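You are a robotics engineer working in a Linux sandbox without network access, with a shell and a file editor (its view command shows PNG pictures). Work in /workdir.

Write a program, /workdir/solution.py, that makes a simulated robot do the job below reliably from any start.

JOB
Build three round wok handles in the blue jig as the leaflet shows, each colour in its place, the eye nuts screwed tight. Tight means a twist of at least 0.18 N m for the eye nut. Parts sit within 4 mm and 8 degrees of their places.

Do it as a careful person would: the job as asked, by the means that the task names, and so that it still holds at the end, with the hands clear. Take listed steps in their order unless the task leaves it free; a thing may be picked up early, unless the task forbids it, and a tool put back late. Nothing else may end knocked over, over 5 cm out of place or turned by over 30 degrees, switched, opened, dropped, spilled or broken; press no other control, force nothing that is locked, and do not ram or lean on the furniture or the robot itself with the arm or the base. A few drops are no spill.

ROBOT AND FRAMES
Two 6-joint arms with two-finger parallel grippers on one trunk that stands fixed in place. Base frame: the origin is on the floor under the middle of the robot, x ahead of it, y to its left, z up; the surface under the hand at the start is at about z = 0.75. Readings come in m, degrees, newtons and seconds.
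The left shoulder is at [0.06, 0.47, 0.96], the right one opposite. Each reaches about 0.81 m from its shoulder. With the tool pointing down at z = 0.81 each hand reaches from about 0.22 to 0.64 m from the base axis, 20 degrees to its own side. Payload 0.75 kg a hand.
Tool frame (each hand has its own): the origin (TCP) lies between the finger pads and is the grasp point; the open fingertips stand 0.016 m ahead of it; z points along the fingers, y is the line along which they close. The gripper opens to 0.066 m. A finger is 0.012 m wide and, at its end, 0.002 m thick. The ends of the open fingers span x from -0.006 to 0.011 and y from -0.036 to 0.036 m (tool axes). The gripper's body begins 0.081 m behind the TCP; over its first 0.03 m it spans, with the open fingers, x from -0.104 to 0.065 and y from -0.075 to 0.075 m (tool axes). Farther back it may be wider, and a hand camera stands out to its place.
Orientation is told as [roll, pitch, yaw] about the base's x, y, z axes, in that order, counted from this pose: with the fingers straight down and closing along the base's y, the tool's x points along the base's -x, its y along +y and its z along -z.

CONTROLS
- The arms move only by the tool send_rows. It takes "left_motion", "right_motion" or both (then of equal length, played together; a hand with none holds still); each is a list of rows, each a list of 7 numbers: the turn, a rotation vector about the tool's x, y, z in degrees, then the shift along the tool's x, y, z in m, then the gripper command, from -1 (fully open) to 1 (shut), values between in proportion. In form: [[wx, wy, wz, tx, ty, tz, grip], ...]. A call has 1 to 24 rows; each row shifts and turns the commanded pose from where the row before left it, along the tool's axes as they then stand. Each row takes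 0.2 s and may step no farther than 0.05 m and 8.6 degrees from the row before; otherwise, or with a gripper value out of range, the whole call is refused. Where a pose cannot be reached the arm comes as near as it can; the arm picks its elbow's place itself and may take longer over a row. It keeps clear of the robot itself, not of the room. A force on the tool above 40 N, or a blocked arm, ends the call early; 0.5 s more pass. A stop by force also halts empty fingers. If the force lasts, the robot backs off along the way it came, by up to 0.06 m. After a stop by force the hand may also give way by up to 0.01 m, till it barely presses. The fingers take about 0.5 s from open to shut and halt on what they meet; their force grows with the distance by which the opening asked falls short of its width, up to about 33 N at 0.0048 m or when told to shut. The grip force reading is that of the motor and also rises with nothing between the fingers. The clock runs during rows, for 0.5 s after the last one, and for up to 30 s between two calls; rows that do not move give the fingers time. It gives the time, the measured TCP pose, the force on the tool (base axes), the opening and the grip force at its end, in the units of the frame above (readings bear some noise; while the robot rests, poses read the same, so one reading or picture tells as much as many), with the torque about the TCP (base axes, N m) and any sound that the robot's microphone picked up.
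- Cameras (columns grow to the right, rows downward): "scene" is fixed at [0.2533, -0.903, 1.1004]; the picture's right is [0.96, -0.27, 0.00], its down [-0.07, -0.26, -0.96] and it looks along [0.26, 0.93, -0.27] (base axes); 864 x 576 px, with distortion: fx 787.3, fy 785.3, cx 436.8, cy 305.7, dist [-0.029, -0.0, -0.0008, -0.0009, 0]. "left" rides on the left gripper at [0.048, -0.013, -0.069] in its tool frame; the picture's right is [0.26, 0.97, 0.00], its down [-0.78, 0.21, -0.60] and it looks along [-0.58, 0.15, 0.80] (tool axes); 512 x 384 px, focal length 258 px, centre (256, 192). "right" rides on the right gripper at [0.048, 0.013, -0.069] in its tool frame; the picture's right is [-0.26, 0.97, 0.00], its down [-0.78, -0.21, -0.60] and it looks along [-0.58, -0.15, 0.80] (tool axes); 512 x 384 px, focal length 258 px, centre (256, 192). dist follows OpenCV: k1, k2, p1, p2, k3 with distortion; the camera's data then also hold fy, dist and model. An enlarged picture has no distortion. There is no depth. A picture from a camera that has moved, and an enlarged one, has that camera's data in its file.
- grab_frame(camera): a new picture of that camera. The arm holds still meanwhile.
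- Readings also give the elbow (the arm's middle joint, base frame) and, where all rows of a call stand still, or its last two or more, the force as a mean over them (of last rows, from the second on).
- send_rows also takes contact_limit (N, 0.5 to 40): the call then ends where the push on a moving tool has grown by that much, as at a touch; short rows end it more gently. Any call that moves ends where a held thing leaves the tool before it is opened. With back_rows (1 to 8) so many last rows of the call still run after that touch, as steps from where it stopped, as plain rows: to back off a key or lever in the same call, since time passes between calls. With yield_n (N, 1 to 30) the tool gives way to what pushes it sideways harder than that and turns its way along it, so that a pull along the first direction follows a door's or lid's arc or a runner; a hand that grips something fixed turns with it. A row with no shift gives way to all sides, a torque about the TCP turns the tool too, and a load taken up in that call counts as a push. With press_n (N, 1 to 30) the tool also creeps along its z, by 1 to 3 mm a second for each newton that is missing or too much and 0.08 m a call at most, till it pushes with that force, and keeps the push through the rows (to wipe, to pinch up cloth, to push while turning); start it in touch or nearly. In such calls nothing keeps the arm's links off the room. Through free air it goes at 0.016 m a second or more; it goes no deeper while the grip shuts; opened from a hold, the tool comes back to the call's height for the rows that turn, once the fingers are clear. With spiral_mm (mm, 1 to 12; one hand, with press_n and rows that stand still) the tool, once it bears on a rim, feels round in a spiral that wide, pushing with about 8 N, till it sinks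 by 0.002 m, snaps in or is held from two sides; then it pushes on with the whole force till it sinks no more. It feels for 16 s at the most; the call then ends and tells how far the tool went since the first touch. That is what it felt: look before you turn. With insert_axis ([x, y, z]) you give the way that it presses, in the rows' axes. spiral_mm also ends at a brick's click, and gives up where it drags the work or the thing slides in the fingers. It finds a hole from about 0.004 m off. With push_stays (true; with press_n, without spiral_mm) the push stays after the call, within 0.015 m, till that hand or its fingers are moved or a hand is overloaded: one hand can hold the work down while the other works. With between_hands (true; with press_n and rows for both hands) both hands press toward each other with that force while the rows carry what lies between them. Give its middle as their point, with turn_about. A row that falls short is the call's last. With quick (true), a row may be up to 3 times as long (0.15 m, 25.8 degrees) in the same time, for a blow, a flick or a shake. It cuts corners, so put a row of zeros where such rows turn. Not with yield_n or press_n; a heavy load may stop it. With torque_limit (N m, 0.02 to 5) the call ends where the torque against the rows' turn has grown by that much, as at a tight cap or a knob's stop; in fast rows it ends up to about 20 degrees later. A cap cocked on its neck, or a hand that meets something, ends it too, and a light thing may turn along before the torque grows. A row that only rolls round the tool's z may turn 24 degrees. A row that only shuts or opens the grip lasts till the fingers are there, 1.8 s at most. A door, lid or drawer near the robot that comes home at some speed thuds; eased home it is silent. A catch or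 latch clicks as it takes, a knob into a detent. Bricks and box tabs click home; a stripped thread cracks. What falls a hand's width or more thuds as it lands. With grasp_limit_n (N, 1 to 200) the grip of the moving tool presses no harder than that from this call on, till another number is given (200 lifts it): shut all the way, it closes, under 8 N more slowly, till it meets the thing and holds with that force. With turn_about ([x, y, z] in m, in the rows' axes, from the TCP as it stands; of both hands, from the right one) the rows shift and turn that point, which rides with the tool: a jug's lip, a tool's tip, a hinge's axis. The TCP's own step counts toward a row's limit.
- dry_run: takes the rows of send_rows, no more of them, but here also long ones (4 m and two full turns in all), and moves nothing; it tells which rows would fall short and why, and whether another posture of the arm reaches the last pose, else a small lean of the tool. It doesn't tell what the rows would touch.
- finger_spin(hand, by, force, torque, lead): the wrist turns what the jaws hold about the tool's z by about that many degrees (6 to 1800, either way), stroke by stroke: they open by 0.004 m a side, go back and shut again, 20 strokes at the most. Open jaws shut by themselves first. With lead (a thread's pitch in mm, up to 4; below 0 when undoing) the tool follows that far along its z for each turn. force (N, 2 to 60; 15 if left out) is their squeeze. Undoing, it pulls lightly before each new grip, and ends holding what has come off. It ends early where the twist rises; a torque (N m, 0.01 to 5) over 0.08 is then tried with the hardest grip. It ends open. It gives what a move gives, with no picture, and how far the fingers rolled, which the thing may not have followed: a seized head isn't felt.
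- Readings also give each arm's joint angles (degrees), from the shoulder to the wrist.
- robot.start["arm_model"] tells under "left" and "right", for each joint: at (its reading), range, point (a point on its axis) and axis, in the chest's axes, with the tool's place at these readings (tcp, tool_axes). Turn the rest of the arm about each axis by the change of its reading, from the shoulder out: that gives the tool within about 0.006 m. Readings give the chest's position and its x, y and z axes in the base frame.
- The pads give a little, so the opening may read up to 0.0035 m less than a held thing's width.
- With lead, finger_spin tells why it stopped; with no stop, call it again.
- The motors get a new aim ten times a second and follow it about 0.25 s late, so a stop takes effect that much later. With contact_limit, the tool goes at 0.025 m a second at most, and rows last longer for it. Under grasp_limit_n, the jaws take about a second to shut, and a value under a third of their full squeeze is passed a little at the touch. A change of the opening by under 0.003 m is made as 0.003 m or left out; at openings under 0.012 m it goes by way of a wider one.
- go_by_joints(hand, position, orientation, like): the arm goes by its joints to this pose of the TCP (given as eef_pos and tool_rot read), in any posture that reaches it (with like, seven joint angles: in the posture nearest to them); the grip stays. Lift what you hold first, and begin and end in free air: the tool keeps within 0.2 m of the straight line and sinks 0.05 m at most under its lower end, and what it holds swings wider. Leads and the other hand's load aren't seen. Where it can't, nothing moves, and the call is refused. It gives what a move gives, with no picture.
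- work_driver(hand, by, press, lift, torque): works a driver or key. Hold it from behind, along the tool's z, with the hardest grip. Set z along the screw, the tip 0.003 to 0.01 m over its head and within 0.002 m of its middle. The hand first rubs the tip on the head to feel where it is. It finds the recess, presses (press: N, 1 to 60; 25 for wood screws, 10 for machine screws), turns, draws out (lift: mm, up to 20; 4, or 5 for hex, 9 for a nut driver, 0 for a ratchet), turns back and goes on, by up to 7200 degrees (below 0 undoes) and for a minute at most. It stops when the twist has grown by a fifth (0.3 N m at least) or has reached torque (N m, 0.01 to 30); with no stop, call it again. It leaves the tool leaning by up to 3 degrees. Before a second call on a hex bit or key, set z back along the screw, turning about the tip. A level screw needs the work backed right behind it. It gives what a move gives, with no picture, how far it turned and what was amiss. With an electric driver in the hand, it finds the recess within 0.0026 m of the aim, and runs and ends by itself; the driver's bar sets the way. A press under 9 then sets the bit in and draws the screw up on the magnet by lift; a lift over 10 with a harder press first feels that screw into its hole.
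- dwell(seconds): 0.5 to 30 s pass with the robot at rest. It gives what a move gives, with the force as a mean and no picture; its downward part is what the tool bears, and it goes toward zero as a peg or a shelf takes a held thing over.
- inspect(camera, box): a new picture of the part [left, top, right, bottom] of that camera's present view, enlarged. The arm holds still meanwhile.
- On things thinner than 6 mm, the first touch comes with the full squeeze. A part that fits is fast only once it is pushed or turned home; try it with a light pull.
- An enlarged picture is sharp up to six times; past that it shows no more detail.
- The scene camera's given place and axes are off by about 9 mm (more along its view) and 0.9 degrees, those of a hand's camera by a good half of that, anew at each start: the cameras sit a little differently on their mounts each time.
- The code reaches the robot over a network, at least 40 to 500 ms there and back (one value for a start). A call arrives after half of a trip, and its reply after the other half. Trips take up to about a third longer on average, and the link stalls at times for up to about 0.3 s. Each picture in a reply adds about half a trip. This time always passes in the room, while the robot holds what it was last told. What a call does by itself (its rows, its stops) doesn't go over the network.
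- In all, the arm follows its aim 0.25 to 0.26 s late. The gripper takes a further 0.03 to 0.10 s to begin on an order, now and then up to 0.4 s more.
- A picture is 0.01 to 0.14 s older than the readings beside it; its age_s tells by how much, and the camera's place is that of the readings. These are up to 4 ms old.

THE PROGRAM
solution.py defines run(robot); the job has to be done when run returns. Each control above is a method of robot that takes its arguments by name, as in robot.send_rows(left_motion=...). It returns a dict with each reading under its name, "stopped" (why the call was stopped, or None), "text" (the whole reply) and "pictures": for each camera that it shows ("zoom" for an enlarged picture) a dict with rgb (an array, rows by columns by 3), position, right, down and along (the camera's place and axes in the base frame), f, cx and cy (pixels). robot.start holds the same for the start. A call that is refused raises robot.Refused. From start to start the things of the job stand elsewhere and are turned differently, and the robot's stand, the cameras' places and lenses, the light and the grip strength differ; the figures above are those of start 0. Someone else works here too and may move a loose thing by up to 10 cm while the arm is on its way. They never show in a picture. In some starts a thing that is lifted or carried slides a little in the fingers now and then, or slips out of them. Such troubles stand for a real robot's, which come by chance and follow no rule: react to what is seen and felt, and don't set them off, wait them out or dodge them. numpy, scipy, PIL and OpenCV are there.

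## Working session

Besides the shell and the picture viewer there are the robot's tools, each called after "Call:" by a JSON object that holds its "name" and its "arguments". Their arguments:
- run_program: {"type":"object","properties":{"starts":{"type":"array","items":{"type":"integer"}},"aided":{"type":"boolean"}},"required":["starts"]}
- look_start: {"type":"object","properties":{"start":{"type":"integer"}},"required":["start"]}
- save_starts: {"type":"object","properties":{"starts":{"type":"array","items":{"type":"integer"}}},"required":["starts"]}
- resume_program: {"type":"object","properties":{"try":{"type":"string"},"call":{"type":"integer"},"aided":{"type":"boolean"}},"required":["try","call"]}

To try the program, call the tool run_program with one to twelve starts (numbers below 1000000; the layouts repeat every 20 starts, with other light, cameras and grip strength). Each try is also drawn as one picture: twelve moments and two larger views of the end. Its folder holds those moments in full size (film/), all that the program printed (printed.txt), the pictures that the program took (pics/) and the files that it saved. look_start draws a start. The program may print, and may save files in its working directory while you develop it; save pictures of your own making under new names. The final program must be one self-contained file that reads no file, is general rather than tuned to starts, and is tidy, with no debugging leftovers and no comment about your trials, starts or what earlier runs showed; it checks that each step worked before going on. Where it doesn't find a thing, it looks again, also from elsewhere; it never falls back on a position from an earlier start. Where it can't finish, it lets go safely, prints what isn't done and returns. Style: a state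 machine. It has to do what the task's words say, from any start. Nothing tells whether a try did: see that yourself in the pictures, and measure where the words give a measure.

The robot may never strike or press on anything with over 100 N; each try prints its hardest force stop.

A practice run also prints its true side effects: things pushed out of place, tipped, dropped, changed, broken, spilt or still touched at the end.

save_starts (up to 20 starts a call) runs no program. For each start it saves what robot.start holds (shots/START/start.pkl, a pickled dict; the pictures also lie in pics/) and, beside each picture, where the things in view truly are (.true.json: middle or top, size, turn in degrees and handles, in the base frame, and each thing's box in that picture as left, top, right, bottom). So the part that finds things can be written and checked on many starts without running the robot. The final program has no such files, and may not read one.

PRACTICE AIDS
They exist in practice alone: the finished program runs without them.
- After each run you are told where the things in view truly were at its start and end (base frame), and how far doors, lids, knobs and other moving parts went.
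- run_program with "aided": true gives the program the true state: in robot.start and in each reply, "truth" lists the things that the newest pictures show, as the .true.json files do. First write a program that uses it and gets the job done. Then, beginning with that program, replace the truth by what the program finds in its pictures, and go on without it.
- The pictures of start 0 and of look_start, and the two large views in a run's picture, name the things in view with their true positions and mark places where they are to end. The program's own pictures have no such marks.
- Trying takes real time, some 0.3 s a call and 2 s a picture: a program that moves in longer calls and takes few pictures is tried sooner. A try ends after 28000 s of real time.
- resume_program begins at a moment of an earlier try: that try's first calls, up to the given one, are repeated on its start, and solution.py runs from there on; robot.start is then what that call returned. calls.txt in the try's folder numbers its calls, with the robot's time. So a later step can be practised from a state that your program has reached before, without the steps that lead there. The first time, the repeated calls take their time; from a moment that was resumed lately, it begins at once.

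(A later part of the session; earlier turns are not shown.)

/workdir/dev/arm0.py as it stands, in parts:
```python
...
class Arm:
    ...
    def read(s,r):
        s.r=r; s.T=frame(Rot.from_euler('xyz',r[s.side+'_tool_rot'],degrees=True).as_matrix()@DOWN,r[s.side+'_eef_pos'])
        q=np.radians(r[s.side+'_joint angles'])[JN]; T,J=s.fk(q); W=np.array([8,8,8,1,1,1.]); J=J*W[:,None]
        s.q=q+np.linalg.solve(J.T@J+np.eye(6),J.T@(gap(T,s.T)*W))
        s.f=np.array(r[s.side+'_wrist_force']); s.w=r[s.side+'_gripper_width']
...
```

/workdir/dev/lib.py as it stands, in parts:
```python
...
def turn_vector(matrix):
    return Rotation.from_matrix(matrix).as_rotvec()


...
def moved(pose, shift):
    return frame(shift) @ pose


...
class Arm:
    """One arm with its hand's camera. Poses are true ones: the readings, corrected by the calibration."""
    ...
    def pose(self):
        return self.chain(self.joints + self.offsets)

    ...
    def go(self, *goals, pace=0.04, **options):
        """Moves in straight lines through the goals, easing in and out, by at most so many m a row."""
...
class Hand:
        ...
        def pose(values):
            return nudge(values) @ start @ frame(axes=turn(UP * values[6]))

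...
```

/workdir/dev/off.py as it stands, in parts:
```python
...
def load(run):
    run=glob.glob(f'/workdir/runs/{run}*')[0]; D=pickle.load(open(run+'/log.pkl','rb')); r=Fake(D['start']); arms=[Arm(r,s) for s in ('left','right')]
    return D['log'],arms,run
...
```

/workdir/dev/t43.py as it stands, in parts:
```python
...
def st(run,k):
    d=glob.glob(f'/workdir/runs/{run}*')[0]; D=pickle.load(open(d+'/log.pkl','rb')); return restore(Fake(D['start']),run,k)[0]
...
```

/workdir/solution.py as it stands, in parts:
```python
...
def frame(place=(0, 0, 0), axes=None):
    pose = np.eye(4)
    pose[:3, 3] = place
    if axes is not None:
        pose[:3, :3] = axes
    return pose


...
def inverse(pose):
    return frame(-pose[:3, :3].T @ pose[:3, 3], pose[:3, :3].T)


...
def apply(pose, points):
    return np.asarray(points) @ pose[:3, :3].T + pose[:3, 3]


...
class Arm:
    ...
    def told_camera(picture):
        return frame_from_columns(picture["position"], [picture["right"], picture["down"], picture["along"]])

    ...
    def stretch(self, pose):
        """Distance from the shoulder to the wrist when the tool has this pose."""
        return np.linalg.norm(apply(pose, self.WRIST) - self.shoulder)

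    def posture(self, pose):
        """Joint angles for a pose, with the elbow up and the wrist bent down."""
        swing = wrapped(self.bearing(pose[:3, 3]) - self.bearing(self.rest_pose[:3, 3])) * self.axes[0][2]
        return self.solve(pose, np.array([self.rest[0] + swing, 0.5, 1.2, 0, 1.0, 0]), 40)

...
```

View /workdir/v/a.png

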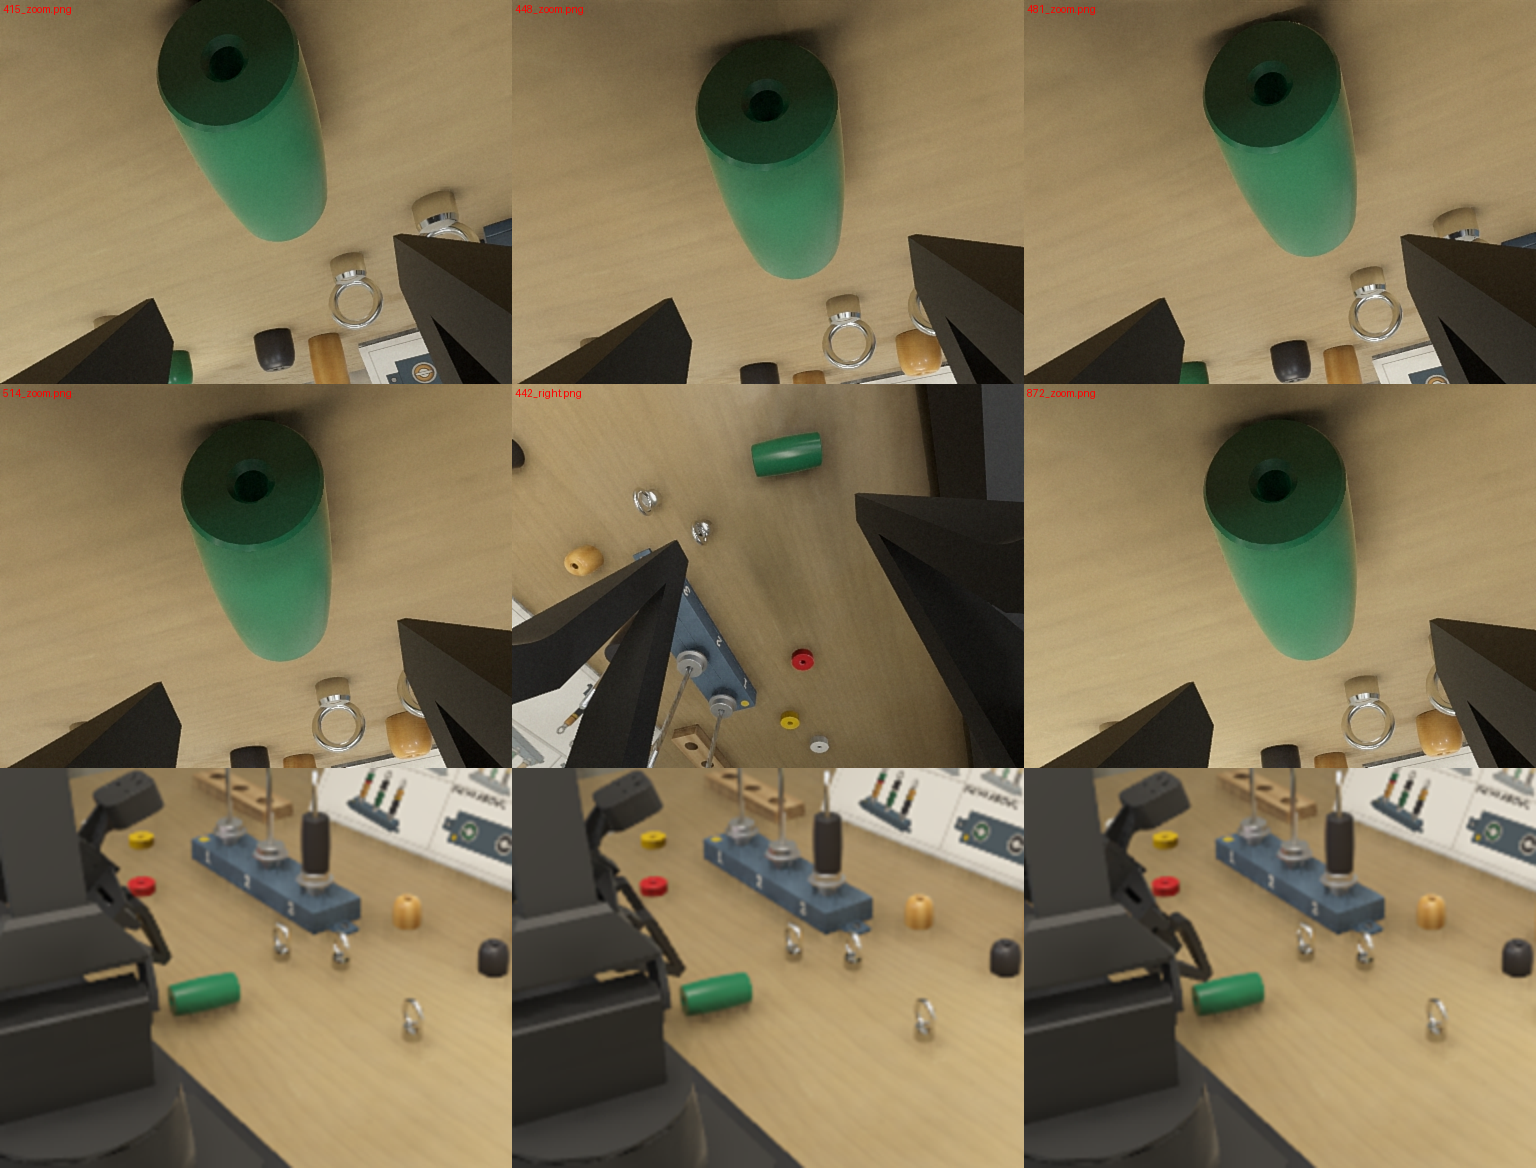

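```bash
cd /workdir && cat dev/t43.py | head -50; cat src/dbg.py | head -80; cat src/xl.py | head -60; ls runs/*/states.pkl | tail -20
```

```text
from off import *
import lib; lib.say=lambda *a:None
def st(run,k):
    d=glob.glob(f'/workdir/runs/{run}*')[0]; D=pickle.load(open(d+'/log.pkl','rb')); return restore(Fake(D['start']),run,k)[0]
def show(m): 
    if m.arm is None: return 'none'
    tool=m.part.pose@m.grip.pose; return '%s %s>%s %s l%.0f az%.0f s%.3f g%.0f c%.0f'%(m.arm.side,m.part,m.place,m.target[:2,3],np.arccos(-tool[2,2])/DEG,jaw_heading(tool)/DEG,m.arm.stretch(tool),m.grip.girth*1e3,m.cost)
def rest(b,n):
    for k in range(n):
        t=time.time()
        try:
            if b.plan()==b.clear_hands: break
        except Trouble as e: print(e); break
        m=b.move; print(show(m),'%.0fs'%(time.time()-t)); m.part.pose,m.part.place=m.target,m.place
if __name__=='__main__':
    b=st('026_start40',442); m=b.move; print(len(route(m.arm,b.hand(m.arm),backed_off(m.part.pose@m.grip.pose,.05),b.surroundings(m.arm))))
    rest(st('026_start50',112),3); print(); rest(st('026_start50',529),3); print(); rest(st('026_start51',852),4)


# ======== development only
import pickle, time, sys, os
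np.set_printoptions(precision=2, suppress=True, linewidth=200)
LOG = []
_OUT = None
NCALL = [0]
def say(*a):
    global _OUT
    if _OUT is None: _OUT = open('out.txt', 'w')
    _OUT.write('[%d] ' % NCALL[0] + ' '.join(str(x) for x in a) + '\n'); _OUT.flush()
def jpg(rgb): return cv2.imencode('.jpg', np.asarray(rgb), [1, 97, cv2.IMWRITE_JPEG_SAMPLING_FACTOR, cv2.IMWRITE_JPEG_SAMPLING_FACTOR_444])[1]
class Spy:
    def __init__(s, robot): s._r = robot; s.start = robot.start; s.Refused = robot.Refused; s.truth = {}; s.npic = 0; s.dumped = 0
    def __getattr__(s, name):
        f = getattr(s._r, name)
        def call(**kw):
            r = f(**kw); NCALL[0] += 1
            if r.get('stopped'): say('STOP', name, r['stopped'])
            if r.get('truth'): s.last_truth = r['truth']
            if 'heard' in r['text']: say('HEARD', r['text'].split('heard')[1][:60])
            LOG.append(dict(kind='call', n=NCALL[0], name=name, kw=kw, r={k: v for k, v in r.items() if k != 'pictures'}))
            return r
        return call
_vinit = View.__init__
def _v(self, picture, arm, joints, width):
    _vinit(self, picture, arm, joints, width); self.n = NCALL[0]
    if RECORD: LOG.append(dict(kind='pic', n=NCALL[0], side=arm.side, joints=joints.copy(), width=width, pic={**picture, 'rgb': jpg(picture['rgb'])}, offsets=arm.offsets.copy(), mount=arm.mount.copy()))
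RECORD = True
View.__init__ = _v
def dump(robot=None):
    pickle.dump(dict(log=LOG, start={k: v for k, v in robot.start.items()} if robot else None), open('log.pkl', 'wb'))
def draw(view, sights, scale=1, gamma=.7):
    im = cv2.resize((255 * (view.rgb[..., ::-1] / 255.) ** gamma).astype(np.uint8), None, fx=scale, fy=scale, interpolation=cv2.INTER_CUBIC)
    for c in cv2.findContours(view.free, cv2.RETR_LIST, cv2.CHAIN_APPROX_SIMPLE)[0]: cv2.polylines(im, [(c * scale).astype(np.int32)], True, (255, 0, 255), 1)
    for s in sights:
        if s.view is view:
            for u in contour(s, 5)[1]: cv2.circle(im, tuple(((u + .5) * scale * 16 - 8).round().astype(int).tolist()), 10, (0, 255, 0), -1, cv2.LINE_AA, 4)
    cv2.putText(im, str(getattr(view, 'n', '')), (4, 16), 0, .5, (0, 0, 255), 1)
    return im
def note(view, items, name='v'):
    if RECORD: cv2.imwrite('%04d_%s.jpg' % (view.n, name), draw(view, [Sight(view, s, inverse(view.camera) @ T) for s, T in items]))
import json, glob, traceback
def truth(st):
    T = {}
    for f in glob.glob(f'/workdir/shots/{st%20}/pics/*.true.json'):
        for t in json.load(open(f))['things']: T[t['name'], tuple(t['centre'])] = t
    return list(T.values())
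def tr(robot, name, near):
    ts = [t for t in getattr(robot, 'last_truth', []) if name in t['name']]
    ts = sorted(ts, key=lambda t: level_distance(t['centre'], near))
    return [(t['centre'], t['yaw'], t['tilt'], t['foot_top_z']) for t in ts[:1]]
def plain(o):
    if isinstance(o, Spy): return ('@robot',)
    if isinstance(o, View): return None
    if isinstance(o, Kind): return ('@kind', o.name)
    if isinstance(o, Move): return ('@move', [plain(x) for x in o])
    if isinstance(o, Grip): return ('@grip', list(o))
    if isinstance(o, Post): return ('@post', [plain(x) for x in o])
    if isinstance(o, (Arm, Part)): return ('@ref', id(o))
    if isinstance(o, list): return [plain(x) for x in o]
    if isinstance(o, dict): return {k: plain(v) for k, v in o.items() if k not in ('pictures', 'truth')}
    return o
STATES = {}
def snapshot(b, name):
    objs = b.arms + b.parts
    import copy
    STATES[NCALL[0]] = copy.deepcopy(dict(state=name, b=plain(b.__dict__), objs={id(o): (type(o).__name__, plain(o.__dict__)) for o in objs}))
    pickle.dump(STATES, open('states.pkl', 'wb'))
def restore(robot, run, call):
    S = pickle.load(open(glob.glob(f'/workdir/runs/{run}*')[0] + '/states.pkl', 'rb'))[call]; NCALL[0] = call
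    objs = {i: object.__new__(globals()[t]) for i, (t, d) in S['objs'].items()}
    def live(o):
        if isinstance(o, tuple) and o and isinstance(o[0], str) and o[0][0] == '@':
            return robot if o[0] == '@robot' else next(k for k in LEAFLET if k.name == o[1]) if o[0] == '@kind' else (Move(*map(live, o[1])) if len(o[1]) == 6 else NO_MOVE) if o[0] == '@move' else Post(*map(live, o[1])) if o[0] == '@post' else Grip(*o[1]) if o[0] == '@grip' else objs[o[1]]
        if isinstance(o, list): return [live(x) for x in o]
        if isinstance(o, dict): return {k: live(v) for k, v in o.items()}
        return o
    for i, (t, d) in S['objs'].items(): objs[i].__dict__.update(false_leads=[]); objs[i].__dict__.update(live(d))
    b = object.__new__(Builder); b.__dict__.update(begun=True, searches=0, twisted=False, turned=0, resisted=False); b.__dict__.update(live(S['b']))
    return b, getattr(b, S['state'], None)
def drive(b, state, until=None):
    while state is not None:
        snapshot(b, state.__name__); m = b.move
        if state.__name__ == until: break
        if state.__name__ not in ('screw', 'line_up', 'grasp', 'align', 'insert', 'verify', 'plan', 'carry'):
            tool = m.part.pose @ m.grip.pose if state.__name__ == 'approach' else None
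            say(state.__name__, *((m.arm.side, m.part, 'to', m.place, 'lean %.0f az %.0f cost %.1f' % (np.arccos(-tool[2, 2]) / DEG, jaw_heading(tool) / DEG, m.cost), m.part.foot, 't', max(a.reply['clock'] for a in b.arms)) if state.__name__ == 'approach' else ()))
        state = b.step(state)
        if b.robot.dumped < NCALL[0] - 150: dump(b.robot); b.robot.dumped = NCALL[0]
def run(robot):
    robot = Spy(robot)
    try: run2(robot)
    except Exception: say(traceback.format_exc())
    finally: dump(robot)
def from_truth2(robot, st):
    b = Builder(robot); b.jig, poses, b.fixtures, b.order, cal = pickle.load(open(f'/workdir/dev/stock{st}.pkl', 'rb')); b.begun = True
    for p, T in zip(b.parts, poses): p.pose = T
    for a, (o, m) in zip(b.arms, cal): a.offsets, a.mount = o, m
    return b
runs/036_start135/states.pkl
runs/036_start138/states.pkl
runs/037_start140/states.pkl
runs/037_start141/states.pkl
runs/037_start143/states.pkl
runs/037_start145/states.pkl
runs/037_start147/states.pkl
runs/037_start149/states.pkl
runs/037_start150/states.pkl
runs/037_start151/states.pkl
runs/037_start153/states.pkl
runs/037_start154/states.pkl
runs/039_start165/states.pkl
runs/039_start170/states.pkl
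runs/040_start170/states.pkl
runs/041_start170/states.pkl
runs/042_start151/states.pkl
runs/043_start145/states.pkl
runs/044_start140/states.pkl
runs/045_start154/states.pkl
```

```bash
cd /workdir; for d in runs/047_start* runs/046_start*; do echo $d $(stat -c '%y' $d/solution.py | cut -c12-19) $(ls -tr --time-style=full-iso -l $d/pics | sed -n '2p;$p' | awk '{print substr($7,1,8)}') $(stat -c '%y' $d/film.png | cut -c12-19); done; nproc; uptime
cd dev; cat off.py | head -40; cat > t70.py <<'E'
from t43 import *
np.set_printoptions(precision=3,suppress=True,linewidth=200)
S=pickle.load(open('/workdir/runs/040_start170/states.pkl','rb')); print(sorted(S)[:5])
b=st('040_start170',sorted(S)[0]); arm=b.arms[1]; print(np.degrees(arm.limits).T, arm.shoulder, arm.pivots)
arm.offsets[:]=0
for n in (415,448,481,514,872):
    j=json.load(open(f'/workdir/runs/047_start209/pics/{n}_zoom.json'))
    T=arm.told_camera(j)@inverse(arm.told_mount)
    for d in (0,.05):
        P=T@frame((0,0,d)); q=arm.posture(P)
        print(n,d,P[:3,3],P[:3,2],np.degrees(q).round(1),'wrist',apply(P,arm.WRIST),'cam',(P@arm.told_mount)[:3,3],'str %.3f'%arm.stretch(P))
E
timeout 120 python3 t70.py
```

```text
runs/047_start202 20:05:07 00:00:00 00:00:00 00:00:00
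runs/047_start203 20:04:45 00:00:00 00:00:00 00:00:00
runs/047_start204 20:04:44 00:00:00 00:00:00 00:00:00
runs/047_start206 20:05:09 00:00:00 00:00:00 00:00:00
runs/047_start207 20:05:08 00:00:00 00:00:00 00:00:00
runs/047_start208 20:04:45 00:00:00 00:00:00 00:00:00
runs/047_start209 20:04:43 00:00:00 00:00:00 00:00:00
runs/047_start211 20:05:06 00:00:00 00:00:00 00:00:00
runs/046_start172 18:51:54 00:00:00 00:00:00 00:00:00
runs/046_start173 18:53:48 00:00:00 00:00:00 00:00:00
runs/046_start174 18:53:45 00:00:00 00:00:00 00:00:00
runs/046_start175 18:52:52 00:00:00 00:00:00 00:00:00
runs/046_start176 18:51:54 00:00:00 00:00:00 00:00:00
runs/046_start177 18:52:45 00:00:00 00:00:00 00:00:00
runs/046_start178 18:51:46 00:00:00 00:00:00 00:00:00
runs/046_start179 18:52:52 00:00:00 00:00:00 00:00:00
runs/046_start180 18:51:52 00:00:00 00:00:00 00:00:00
runs/046_start181 18:53:43 00:00:00 00:00:00 00:00:00
runs/046_start185 18:52:50 00:00:00 00:00:00 00:00:00
runs/046_start190 18:53:46 00:00:00 00:00:00 00:00:00
2
 21:06:47 up 21:38,  0 users,  load average: 0.00, 0.00, 0.15
import os; os.environ['OMP_NUM_THREADS']=os.environ['OPENBLAS_NUM_THREADS']='1'
import sys; sys.path.insert(0,'/workdir/dev'); sys.path.insert(0,'/workdir')
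import lib; from lib import *; import json, glob; from mont import mont
lib.RECORD=False
class Fake:
    def __init__(s,start): s.start=start
def load(run):
    run=glob.glob(f'/workdir/runs/{run}*')[0]; D=pickle.load(open(run+'/log.pkl','rb')); r=Fake(D['start']); arms=[Arm(r,s) for s in ('left','right')]
    return D['log'],arms,run
def mk(l,arms,adopt=False,mask=True):
    a=arms[l['side']=='right']
    if adopt: a.offsets,a.mount=l['offsets'],l['mount']
    v=View({**l['pic'],'rgb':cv2.imdecode(l['pic']['rgb'],1)},a,l['joints'],l['width']); v.n=l['n']
    if mask: v.leave_out_fingers(a.chain(v.joints+a.offsets),v.width)
    return v
def truth(st):
    T={}
    for f in glob.glob(f'/workdir/shots/{st%20}/pics/*.true.json'):
        for t in json.load(open(f))['things']: T[t['name'],tuple(t['centre'])]=t
    return list(T.values())
def survey(run):
    log,arms,d=load(run); S=pickle.load(open(d+'/states.pkl','rb')); k=[k for k in S if S[k]['state'] in ('take_stock','approach')][0]
    b,_=restore(Fake(pickle.load(open(d+'/log.pkl','rb'))['start']),run,k)
    b.views=[mk(l,b.arms) for l in log if l['kind']=='pic' and 17<l['n']<=k]
    T={}
    for l in log:
        if l['kind']=='call':
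            for t in l['r'].get('truth') or []: T[t['name'],tuple(t['centre'])]=t
    return b,list(T.values())
[77, 89, 93, 95, 107]
[[-175. -104.    2. -175. -105. -175.]
 [ 175.   70.  178.  175.  126.  175.]] [ 0.06 -0.47  0.96] [[ 0.06  -0.47   0.912]
 [ 0.06  -0.47   0.96 ]
 [ 0.127 -0.413  1.253]
 [ 0.28  -0.285  1.255]
 [ 0.357 -0.22   1.256]
 [ 0.356 -0.221  1.152]]
415 0 [ 0.267 -0.201  0.831] [ 0.715 -0.166 -0.679] [ 78.   19.2 129.9 -63.8  54.9 140.2] wrist [ 0.124 -0.168  0.967] cam [ 0.188 -0.168  0.842] str 0.309
415 0.05 [ 0.303 -0.209  0.797] [ 0.715 -0.166 -0.679] [ 71.3  25.7 129.3 -73.1  49.7 145.7] wrist [ 0.16  -0.176  0.933] cam [ 0.223 -0.177  0.808] str 0.312
448 0 [ 0.266 -0.202  0.824] [ 0.684 -0.118 -0.72 ] [ 76.6  17.9 131.8 -64.9  49.8 134.3] wrist [ 0.13  -0.178  0.968] cam [ 0.185 -0.177  0.84 ] str 0.300
448 0.05 [ 0.301 -0.207  0.788] [ 0.684 -0.118 -0.72 ] [ 70.   25.3 130.6 -75.1  44.9 140.8] wrist [ 0.164 -0.184  0.932] cam [ 0.219 -0.183  0.804] str 0.306
481 0 [ 0.262 -0.205  0.828] [ 0.702 -0.158 -0.694] [ 78.3  18.4 131.3 -63.3  53.6 140.2] wrist [ 0.121 -0.173  0.967] cam [ 0.182 -0.173  0.841] str 0.303
481 0.05 [ 0.297 -0.213  0.793] [ 0.702 -0.158 -0.694] [ 71.5  25.2 130.7 -73.1  48.4 146.1] wrist [ 0.156 -0.181  0.932] cam [ 0.217 -0.181  0.807] str 0.306
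514 0 [ 0.267 -0.202  0.824] [ 0.684 -0.117 -0.72 ] [ 76.4  17.9 131.8 -65.   49.7 134.7] wrist [ 0.131 -0.178  0.968] cam [ 0.186 -0.177  0.84 ] str 0.300
514 0.05 [ 0.302 -0.207  0.788] [ 0.684 -0.117 -0.72 ] [ 69.9  25.3 130.6 -75.3  44.8 141.2] wrist [ 0.165 -0.184  0.932] cam [ 0.22  -0.183  0.804] str 0.306
872 0 [ 0.268 -0.2    0.825] [ 0.687 -0.115 -0.717] [ 76.5  18.  131.6 -65.2  50.  135.1] wrist [ 0.13  -0.177  0.968] cam [ 0.186 -0.175  0.84 ] str 0.301
872 0.05 [ 0.302 -0.206  0.789] [ 0.687 -0.115 -0.717] [ 70.   25.3 130.4 -75.3  45.1 141.5] wrist [ 0.164 -0.183  0.932] cam [ 0.221 -0.181  0.804] str 0.307
```

View /workdir/runs/047_start209/film/08_1034s.png

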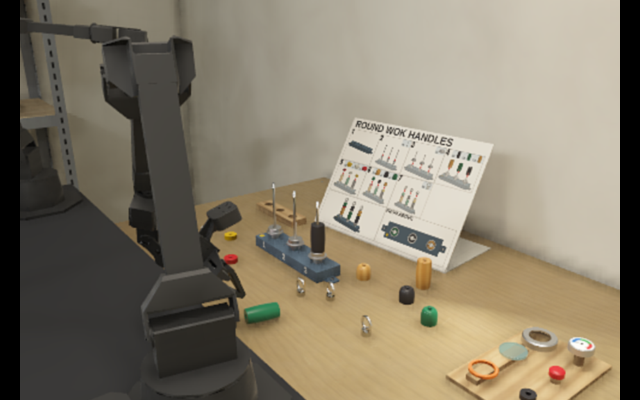

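```bash
cd /workdir && cat > solution.py <<'E'
exec(open('/workdir/final_v4.py.txt').read())
import json
def run(robot):
    np.set_printoptions(precision=3, suppress=True, linewidth=200)
    arm = Arm(robot, 'right')
    j = json.load(open('/workdir/runs/047_start209/pics/448_zoom.json'))
    T = arm.told_camera(j) @ inverse(arm.told_mount)
    arm.go(moved(T, (0.04, 0, 0.17)), moved(T, (0.03, 0, 0.04)))
    print('at', arm.pose[:3, 3], arm.reply['stopped'])
    def dry(P):
        s = inverse(arm.pose) @ P
        r = robot.dry_run(right_motion=[[*np.degrees(turn_vector(s[:3, :3])).tolist(), *s[:3, 3].tolist(), -1]])
        return r['text'][:330].replace('\n', ' ')
    G = T @ frame((0, 0, 0.05))
    for dx, dz in ((0, 0), (0, -0.015), (0.02, -0.015), (0.04, -0.015), (0.06, -0.015), (-0.035, 0.02), (-0.035, 0.035), (-0.035, 0.05), (-0.07, 0.05), (-0.07, 0.08), (-0.07, 0.11)):
        P = moved(G, (dx, 0, dz)); print(dx, dz, P[:3, 3], dry(P))
    arm.go(T, pace=0.02); print('aim', T[:3, 3], 'got', arm.pose[:3, 3], arm.reply['text'][:900])
    arm.go(G, pace=0.02); print('aim', G[:3, 3], 'got', arm.pose[:3, 3], arm.reply['text'][:900])
    robot.grab_frame(camera='scene'); robot.grab_frame(camera='left')
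E
cat > /tmp/edge.py <<'E'
import json,numpy as np
from PIL import Image
d='/workdir/runs/047_start209/pics/'
im=Image.new('RGB',(1536,768))
for i,n in enumerate(('431_left','433_left','438_right','440_right','442_right','384_right')):
    im.paste(Image.open(d+n+'.png'),(i%3*512,i//3*384)); print(n,open(d+n+'.json').read())
im.save('/workdir/v/b.png')
E
python3 /tmp/edge.py
```

```text
431_left {"position": [0.3673, 0.0435, 0.9926], "right": [0.9774, 0.0146, -0.2107], "down": [0.1959, -0.4353, 0.8787], "along": [-0.0789, -0.9002, -0.4284], "f": 258.4, "cx": 256.0, "cy": 192.0, "age_s": 0.024}
433_left {"position": [0.2087, -0.006, 1.031], "right": [0.7812, 0.62, -0.0738], "down": [0.4942, -0.5418, 0.6798], "along": [0.3815, -0.5675, -0.7296], "f": 258.4, "cx": 256.0, "cy": 192.0, "age_s": 0.051}
438_right {"position": [0.2786, -0.1588, 1.0405], "right": [0.0262, 0.9976, -0.0632], "down": [0.8889, 0.0057, 0.4581], "along": [0.4574, -0.0682, -0.8867], "f": 258.4, "cx": 256.0, "cy": 192.0, "age_s": 0.038}
440_right {"position": [0.2072, -0.2738, 1.0452], "right": [-0.5428, 0.8387, -0.0463], "down": [0.7323, 0.4996, 0.4627], "along": [0.4111, 0.2172, -0.8853], "f": 258.4, "cx": 256.0, "cy": 192.0, "age_s": 0.031}
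442_right {"position": [0.3049, -0.2227, 1.0362], "right": [-0.9282, 0.3696, -0.0422], "down": [0.3162, 0.8437, 0.4337], "along": [0.1959, 0.3892, -0.9001], "f": 258.4, "cx": 256.0, "cy": 192.0, "age_s": 0.025}
384_right {"position": [0.495, -0.3634, 1.0279], "right": [0.0665, 0.9978, 0.0015], "down": [0.8008, -0.0542, 0.5965], "along": [0.5953, -0.0384, -0.8026], "f": 258.4, "cx": 256.0, "cy": 192.0, "age_s": 0.036}
```

Call:
{"name": "run_program", "arguments": {"starts": [209], "aided": true}}

```text
start 209: the program ran to its end; ended at 11 s after 17 calls; force stops 0; side effects: none; picture: runs/048_start209/film.png
truly, at the start (base frame, m): socket rod middle [0.623, 0.285, 0.834], turned -90.0 degrees; flame guard middle [0.554, 0.32, 0.756], turned -87.0 degrees; beech long grip middle [0.633, -0.299, 0.781], turned -114.0 degrees; red grip band middle [0.373, 0.049, 0.756], turned -119.0 degrees; green grip end middle [0.539, -0.402, 0.765], turned -102.0 degrees; socket rod middle [0.623, 0.225, 0.834], turned -90.0 degrees; flame guard middle [0.552, 0.232, 0.756], turned -86.0 degrees; green long grip middle [0.666, -0.363, 0.781], turned -104.0 degrees; white grip band middle [0.412, 0.248, 0.756], turned -98.0 degrees; black grip end middle [0.563, -0.321, 0.765], turned -119.0 degrees; socket rod middle [0.623, 0.165, 0.834], turned -90.0 degrees; flame guard middle [0.614, 0.086, 0.756], turned -69.0 degrees; black long grip middle [0.61, -0.113, 0.781], turned -99.0 degrees; yellow grip band middle [0.438, 0.169, 0.756], turned -75.0 degrees; beech grip end middle [0.561, -0.194, 0.765], turned -62.0 degrees; eye nut middle [0.448, -0.224, 0.77], turned -98.0 degrees
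truly, at the end (base frame, m): socket rod middle [0.623, 0.285, 0.834], turned -90.0 degrees; flame guard middle [0.554, 0.32, 0.756], turned -87.0 degrees; beech long grip middle [0.633, -0.299, 0.781], turned -114.0 degrees; red grip band middle [0.373, 0.049, 0.756], turned -119.0 degrees; green grip end middle [0.539, -0.402, 0.765], turned -102.0 degrees; socket rod middle [0.623, 0.225, 0.834], turned -90.0 degrees; flame guard middle [0.552, 0.232, 0.756], turned -86.0 degrees; green long grip middle [0.666, -0.363, 0.781], turned -104.0 degrees; black grip end middle [0.563, -0.321, 0.765], turned -119.0 degrees; socket rod middle [0.623, 0.165, 0.834], turned -90.0 degrees; flame guard middle [0.614, 0.086, 0.756], turned -69.0 degrees; black long grip middle [0.61, -0.113, 0.781], turned -99.0 degrees; yellow grip band middle [0.438, 0.169, 0.756], turned -75.0 degrees; beech grip end middle [0.561, -0.194, 0.765], turned -62.0 degrees; eye nut middle [0.448, -0.224, 0.77], turned -98.0 degrees; eye nut middle [0.411, -0.174, 0.77], turned -90.0 degrees
.771] every row is in reach
-0.035 0.02 [ 0.264 -0.205  0.806] right hand would fall short: row 1 (row 1: the arm would meet the robot's body; short by 0.016 m and 1.0 degrees; no clear posture reaches the last pose from here; it does with the tool turned by [-6.0, 11.0, -8.0] degrees about the base axes)
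-0.035 0.035 [ 0.264 -0.205  0.821] every row is in reach
-0.035 0.05 [ 0.264 -0.205  0.836] every row is in reach
-0.07 0.05 [ 0.229 -0.205  0.836] every row is in reach
-0.07 0.08 [ 0.229 -0.205  0.866] every row is in reach
-0.07 0.11 [ 0.229 -0.205  0.896] every row is in reach
aim [ 0.265 -0.2    0.822] got [ 0.269 -0.198  0.825] clock: 10.2
left_eef_pos: [0.4192, 0.7652, 1.0003]
left_tool_rot: [-0.5, 0.5, 0.1]
left_wrist_force: [1.9, 2.0, 1.5]
left_moment: [-0.04, 0.15, 0.01]
left_gripper_width: 0.0661
left_grasp_force: 0.0
left_joint angles: [-39.5, 22.0, 0.0, 71.0, 0.1, 87.7, -39.4]
left_elbow: [0.1899, 0.577, 1.2161]
right_eef_pos: [0.2687, -0.1983, 0.8247]
right_tool_rot: [-4.6, -43.8, -3.6]
right_wrist_force: [1.4, 3.7, 5.6]
right_moment: [-0.29, -0.22, -0.27]
right_gripper_width: 0.0661
right_grasp_force: 0.1
right_joint angles: [76.3, 18.4, 0.0, 130.8, -64.4, 50.2, 133.4]
right_elbow: [0.0962, -0.323, 1.226]
right hand out of reach, approached as far as the arm can: row 6 (row 6: the arm would meet the robot's body; short by 0.003 m and 0.0 degrees)
right joints allow a turn about the tool's z of: [40.0, 0.0]
chest position: [-0.0, -0.0002, 0.9602]
chest axes: [[1.0, 0.0, 0.0], [0.0, 1.0, 0.0], [0.0, 0.0,
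aim [ 0.299 -0.205  0.786] got [ 0.269 -0.198  0.825] clock: 11.0
left_eef_pos: [0.4192, 0.7652, 1.0003]
left_tool_rot: [-0.5, 0.5, 0.1]
left_wrist_force: [1.9, 1.3, 1.1]
left_moment: [0.01, 0.17, 0.01]
left_gripper_width: 0.0661
left_grasp_force: 0.1
left_joint angles: [-39.5, 22.0, 0.0, 71.0, 0.1, 87.7, -39.4]
left_elbow: [0.1899, 0.577, 1.2161]
right_eef_pos: [0.2686, -0.1985, 0.8245]
right_tool_rot: [-4.6, -43.8, -3.5]
right_wrist_force: [0.0, 3.6, 6.1]
right_moment: [-0.29, -0.21, -0.28]
right_gripper_width: 0.0661
right_grasp_force: 0.0
right_joint angles: [76.3, 18.4, 0.0, 130.8, -64.4, 50.2, 133.4]
right_elbow: [0.0962, -0.323, 1.226]
right hand out of reach, approached as far as the arm can: row 1 (row 1: the arm would meet the robot's body; short by 0.009 m and 1.0 degrees)
right joints allow a turn about the tool's z of: [40.0, 0.0]
chest position: [-0.0, -0.0002, 0.9602]
chest axes: [[1.0, 0.0, 0.0], [0.0, 1.0, 0.0], [0.0, 0.0,
```

```bash
cd /workdir && cp final_v4.py.txt solution.py; head -8 runs/048_start209/printed.txt | cut -c1-260; ls runs/048_start209/pics; grep -l "robot's body" runs/*/out.txt 2>/dev/null | head; cat > dev/t71.py <<'E'
import glob,pickle,collections
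import numpy as np
for f in sorted(glob.glob('/workdir/runs/03[4-9]*/log.pkl')+glob.glob('/workdir/runs/04*/log.pkl')):
    try: D=pickle.load(open(f,'rb'))
    except Exception as e: print(f,e); continue
    out=[]
    for l in D['log']:
        if l['kind']=='call' and "robot's body" in l['r']['text']:
            side='left' if 'left_motion' in l['kw'] else 'right'
            out.append((l['n'],side,l['r'][side+'_eef_pos'],l['r'][side+'_tool_rot']))
    if out: print(f.split('/')[-2],len(out),out[:3],flush=True)
E
timeout 60 python3 dev/t71.py
```

```text
at [ 0.296 -0.205  0.855] None
0 0 [ 0.299 -0.205  0.786] every row is in reach
0 -0.015 [ 0.299 -0.205  0.771] every row is in reach
0.02 -0.015 [ 0.319 -0.205  0.771] every row is in reach
0.04 -0.015 [ 0.339 -0.205  0.771] every row is in reach
0.06 -0.015 [ 0.359 -0.205  0.771] every row is in reach
-0.035 0.02 [ 0.264 -0.205  0.806] right hand would fall short: row 1 (row 1: the arm would meet the robot's body; short by 0.016 m and 1.0 degrees; no clear posture reaches the last pose from here; it does with the tool turned by [-6.0, 11.0, -8.0] degrees ab
-0.035 0.035 [ 0.264 -0.205  0.821] every row is in reach
000_left.json
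000_left.png
000_right.json
000_right.png
000_scene.json
000_scene.png
018_scene.json
018_scene.png
019_left.json
019_left.png
```

View /workdir/v/b.png

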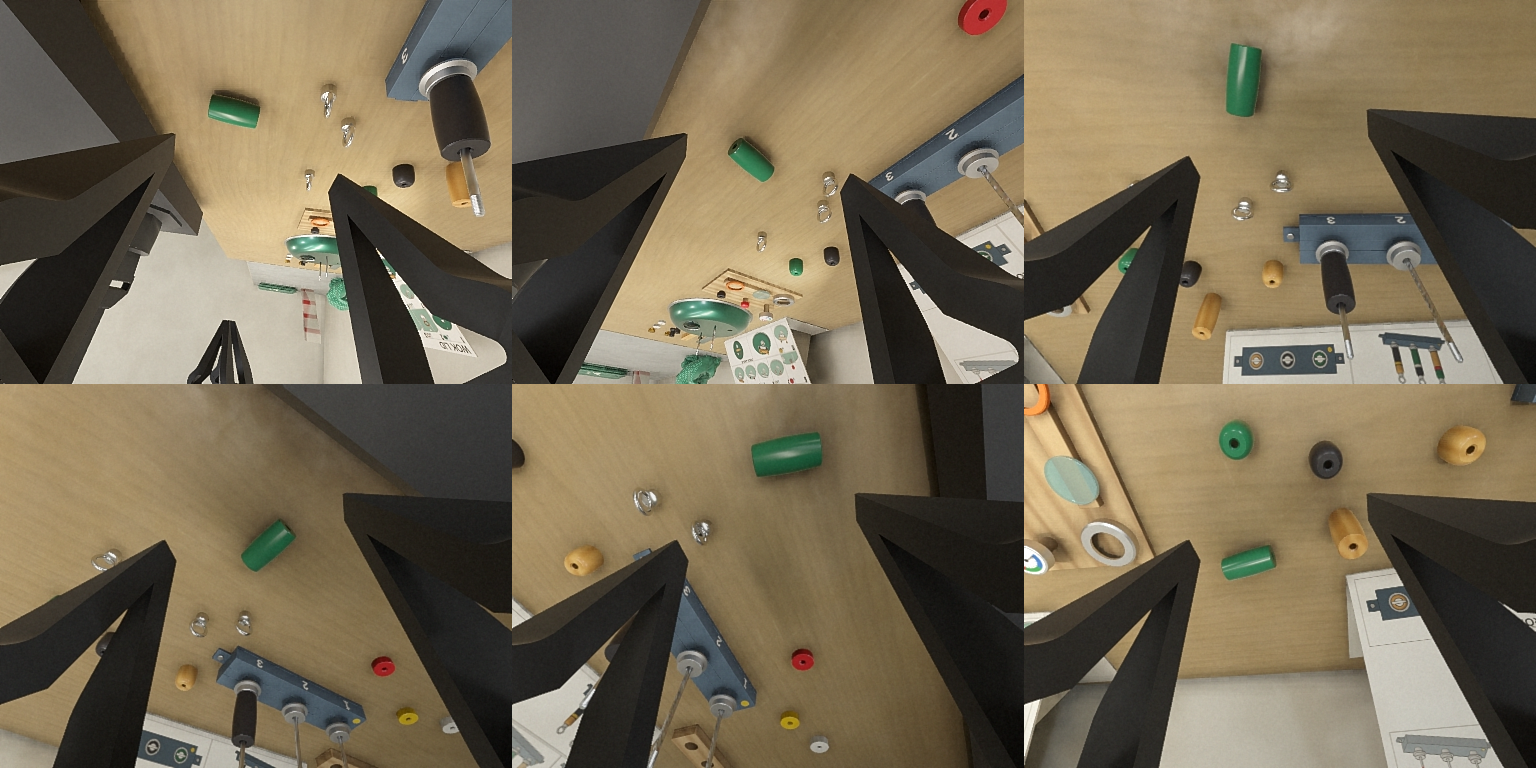

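```bash
cd /workdir && python3 - <<'E'
import json,numpy as np
d='/workdir/runs/047_start209/pics/'
def ray(n,u,v):
    j=json.load(open(d+n+'.json')); r=np.array(j['along'])+np.array(j['right'])*(u-256)/j['f']+np.array(j['down'])*(v-192)/j['f']; return np.array(j['position']),r
def lev(n,u,v,z):
    p,r=ray(n,u,v); return (p+r*(z-p[2])/r[2]).round(3)
for n,g,pts in (('440_right',(268,161),[(240,0),(420,110)]),('433_left',(239,160),[(196,0),(135,135)]),('442_right',(275,70),[(410,0),(425,105),(470,0),(478,110)]),('431_left',(234,110),[(65,0),(135,135),(0,0),(105,140)])):
    print(n,'grip',lev(n,*g,.765))
    for p in pts: print('  ',p,[lev(n,*p,z) for z in (.75,.8,.82)])
E
grep -n "NEXT_WORKPLACE" src/[a-j]_*.py | cut -c1-200; grep -n "def alike" -A6 src/a_geo.py; cat dev/drops.py | head -30; cat dev/t60.py | head -30; grep -n "def grasp" -A22 src/i_job.py
```

```text
440_right grip [ 0.296 -0.215  0.765]
   (240, 0) [array([ 0.183, -0.323,  0.75 ]), array([ 0.187, -0.315,  0.8  ]), array([ 0.189, -0.312,  0.82 ])]
   (420, 110) [array([ 0.161, -0.109,  0.75 ]), array([ 0.169, -0.137,  0.8  ]), array([ 0.172, -0.148,  0.82 ])]
433_left grip [ 0.297 -0.184  0.765]
   (196, 0) [array([ 0.17 , -0.077,  0.75 ]), array([ 0.177, -0.065,  0.8  ]), array([ 0.18, -0.06,  0.82])]
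   (135, 135) [array([ 0.178, -0.252,  0.75 ]), array([ 0.183, -0.208,  0.8  ]), array([ 0.185, -0.19 ,  0.82 ])]
442_right grip [ 0.3   -0.218  0.765]
   (410, 0) [array([ 0.169, -0.227,  0.75 ]), array([ 0.193, -0.226,  0.8  ]), array([ 0.202, -0.226,  0.82 ])]
   (425, 105) [array([ 0.167, -0.13 ,  0.75 ]), array([ 0.191, -0.146,  0.8  ]), array([ 0.201, -0.153,  0.82 ])]
   (470, 0) [array([ 0.121, -0.207,  0.75 ]), array([ 0.153, -0.21 ,  0.8  ]), array([ 0.166, -0.211,  0.82 ])]
   (478, 110) [array([ 0.118, -0.106,  0.75 ]), array([ 0.151, -0.126,  0.8  ]), array([ 0.164, -0.134,  0.82 ])]
431_left grip [ 0.293 -0.209  0.765]
   (65, 0) [array([ 0.119, -0.111,  0.75 ]), array([ 0.17 , -0.079,  0.8  ]), array([ 0.191, -0.066,  0.82 ])]
   (135, 135) [array([ 0.099, -0.332,  0.75 ]), array([ 0.154, -0.255,  0.8  ]), array([ 0.176, -0.224,  0.82 ])]
   (0, 0) [array([ 0.036, -0.121,  0.75 ]), array([ 0.104, -0.087,  0.8  ]), array([ 0.131, -0.073,  0.82 ])]
   (105, 140) [array([ 0.02, -0.37,  0.75]), array([ 0.092, -0.285,  0.8  ]), array([ 0.12, -0.25,  0.82])]
src/f_room.py:29:NEXT_WORKPLACE = np.array(list(product(np.arange(-0.08, 0.19, 0.015), np.arange(-0.65, -0.49, 0.015), (0.015, 0.035))))
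src/h_bench.py:78:        next_door = level_distance(tiles[:, None] + (0, TILE / 2, 0), self.jig[:3, 3] + NEXT_WORKPLACE).min(1) < 11 * MM
src/i_job.py:63:        self.fixtures = np.vstack([apply(self.jig, JIG.skin()), self.jig[:3, 3] + NEXT_WORKPLACE])
65:def alike(first, second, shift, angle):
66-    step = abs(difference(first, second))
67-    return step[:3].max() < shift and step[3:].max() < angle
68-
69-
70-def between(start, end, share):
71-    step = difference(start, end) * share
from off import *
import re
for d in sorted(glob.glob(f'/workdir/runs/{sys.argv[1]}*')):
    L=open(d+'/out.txt').read().split('\n'); print(d[-7:])
    for i,l in enumerate(L):
        if 'DROP' in l:
            j=next((k for k in range(i+1,len(L)) if ' truth ' in L[k]),None)
            f=[m.split('found')[1].split('[')[1].replace(']','') for m in L[i:j] if 'found' in m] if j else ''
            t=L[j].split('truth')[1] if j else ''
            print(' ',l.replace('DROP','').replace('steel ','').replace('chrome ','')[:38].split(' row')[0], l[l.rindex('['):][:19], '|', re.sub(r'[\[\]()]','',t),'|',re.sub(' +',' ',f[0]) if f else 'NOT FOUND')
from off import *
lib.say=lambda *a:None
np.set_printoptions(precision=3,suppress=True,linewidth=200)
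b,T=survey('039_start165')
tiles=b.tiles(b.jig[:3,3],np.inf)
kind=ENDS
for guess in likely_poses(b.views,kind.shape,standing_stances(kind),tiles):
    if near:=best_views(b.views,guess[:3,3],5):
        pose,support=examine(near,kind.shape,guess)
        print(pose[:3,3],'%.2f'%support,[(p.colour,'%.2f'%np.median([colour_mismatch(v,p,pose) for v in near])) for p in b.parts if p.kind is kind])
g=upright((0.516,-0.371,TABLE),0)
near=best_views(b.views,g[:3,3],5); ims=[]
part=[p for p in b.parts if p.kind is ENDS and p.colour=='green'][0]
for v in near:
    step,s=resting(v,END,g,6*MM); p=shifted_on_table(END,g,step); print(v.n,step,s,colour_mismatch(v,part,p),np.linalg.norm(v.camera[:3,3]-g[:3,3]))
    im=draw(v,[Sight(v,END,inverse(v.camera)@p)],3); u=(v.pixels(middle_of(END,p))*3).astype(int); im=np.pad(im,((150,150),(150,150),(0,0)))[u[1]:u[1]+300,u[0]:u[0]+300]; ims.append(im)
mont(ims,'../v/a.png',5)
print([(str(p),p.foot) for p in b.parts if p.pose is not None and level_distance(p.foot,g[:3,3])<.05])
143:    def grasp(self):
144-        """Shuts the jaws on the part, a little higher each time they meet something wider than its girth, and lifts it."""
145-        _, arm, part, grip, _, _ = self.move
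146-        tool = part.pose @ grip.pose
147-        arm.go(backed_off(tool, 16 * MM), pace=0.02)
148-        arm.settle(backed_off(tool, 10 * MM), 1.5 * MM, 4 * MM)
149-        for rise in (0, 2 * MM, 4 * MM):
150-            arm.set_jaws(grip.opening)
151-            arm.settle(moved(tool, UP * rise), 1.5 * MM, 1.2 * MM)
152-            arm.shut()
153-            say('  grip off', difference(tool, arm.pose)[:3] * 1e3, arm.width)
154-            if arm.width < grip.girth + 3 * MM:
155-                break
156-        self.in_hand, part.place = inverse(arm.pose) @ part.pose, None
157-        self.in_hand[1, 3] = 0
158-        self.check_hold()
159-        arm.go(moved(arm.pose, UP * self.LIFT), pace=0.02)
160-        self.look_in_hand()
161-        return self.carry
162-
163-    def look_in_hand(self):
164-        """Makes sure of the held part and of how it sits in the fingers, and returns the picture."""
165-        self.check_hold()
```

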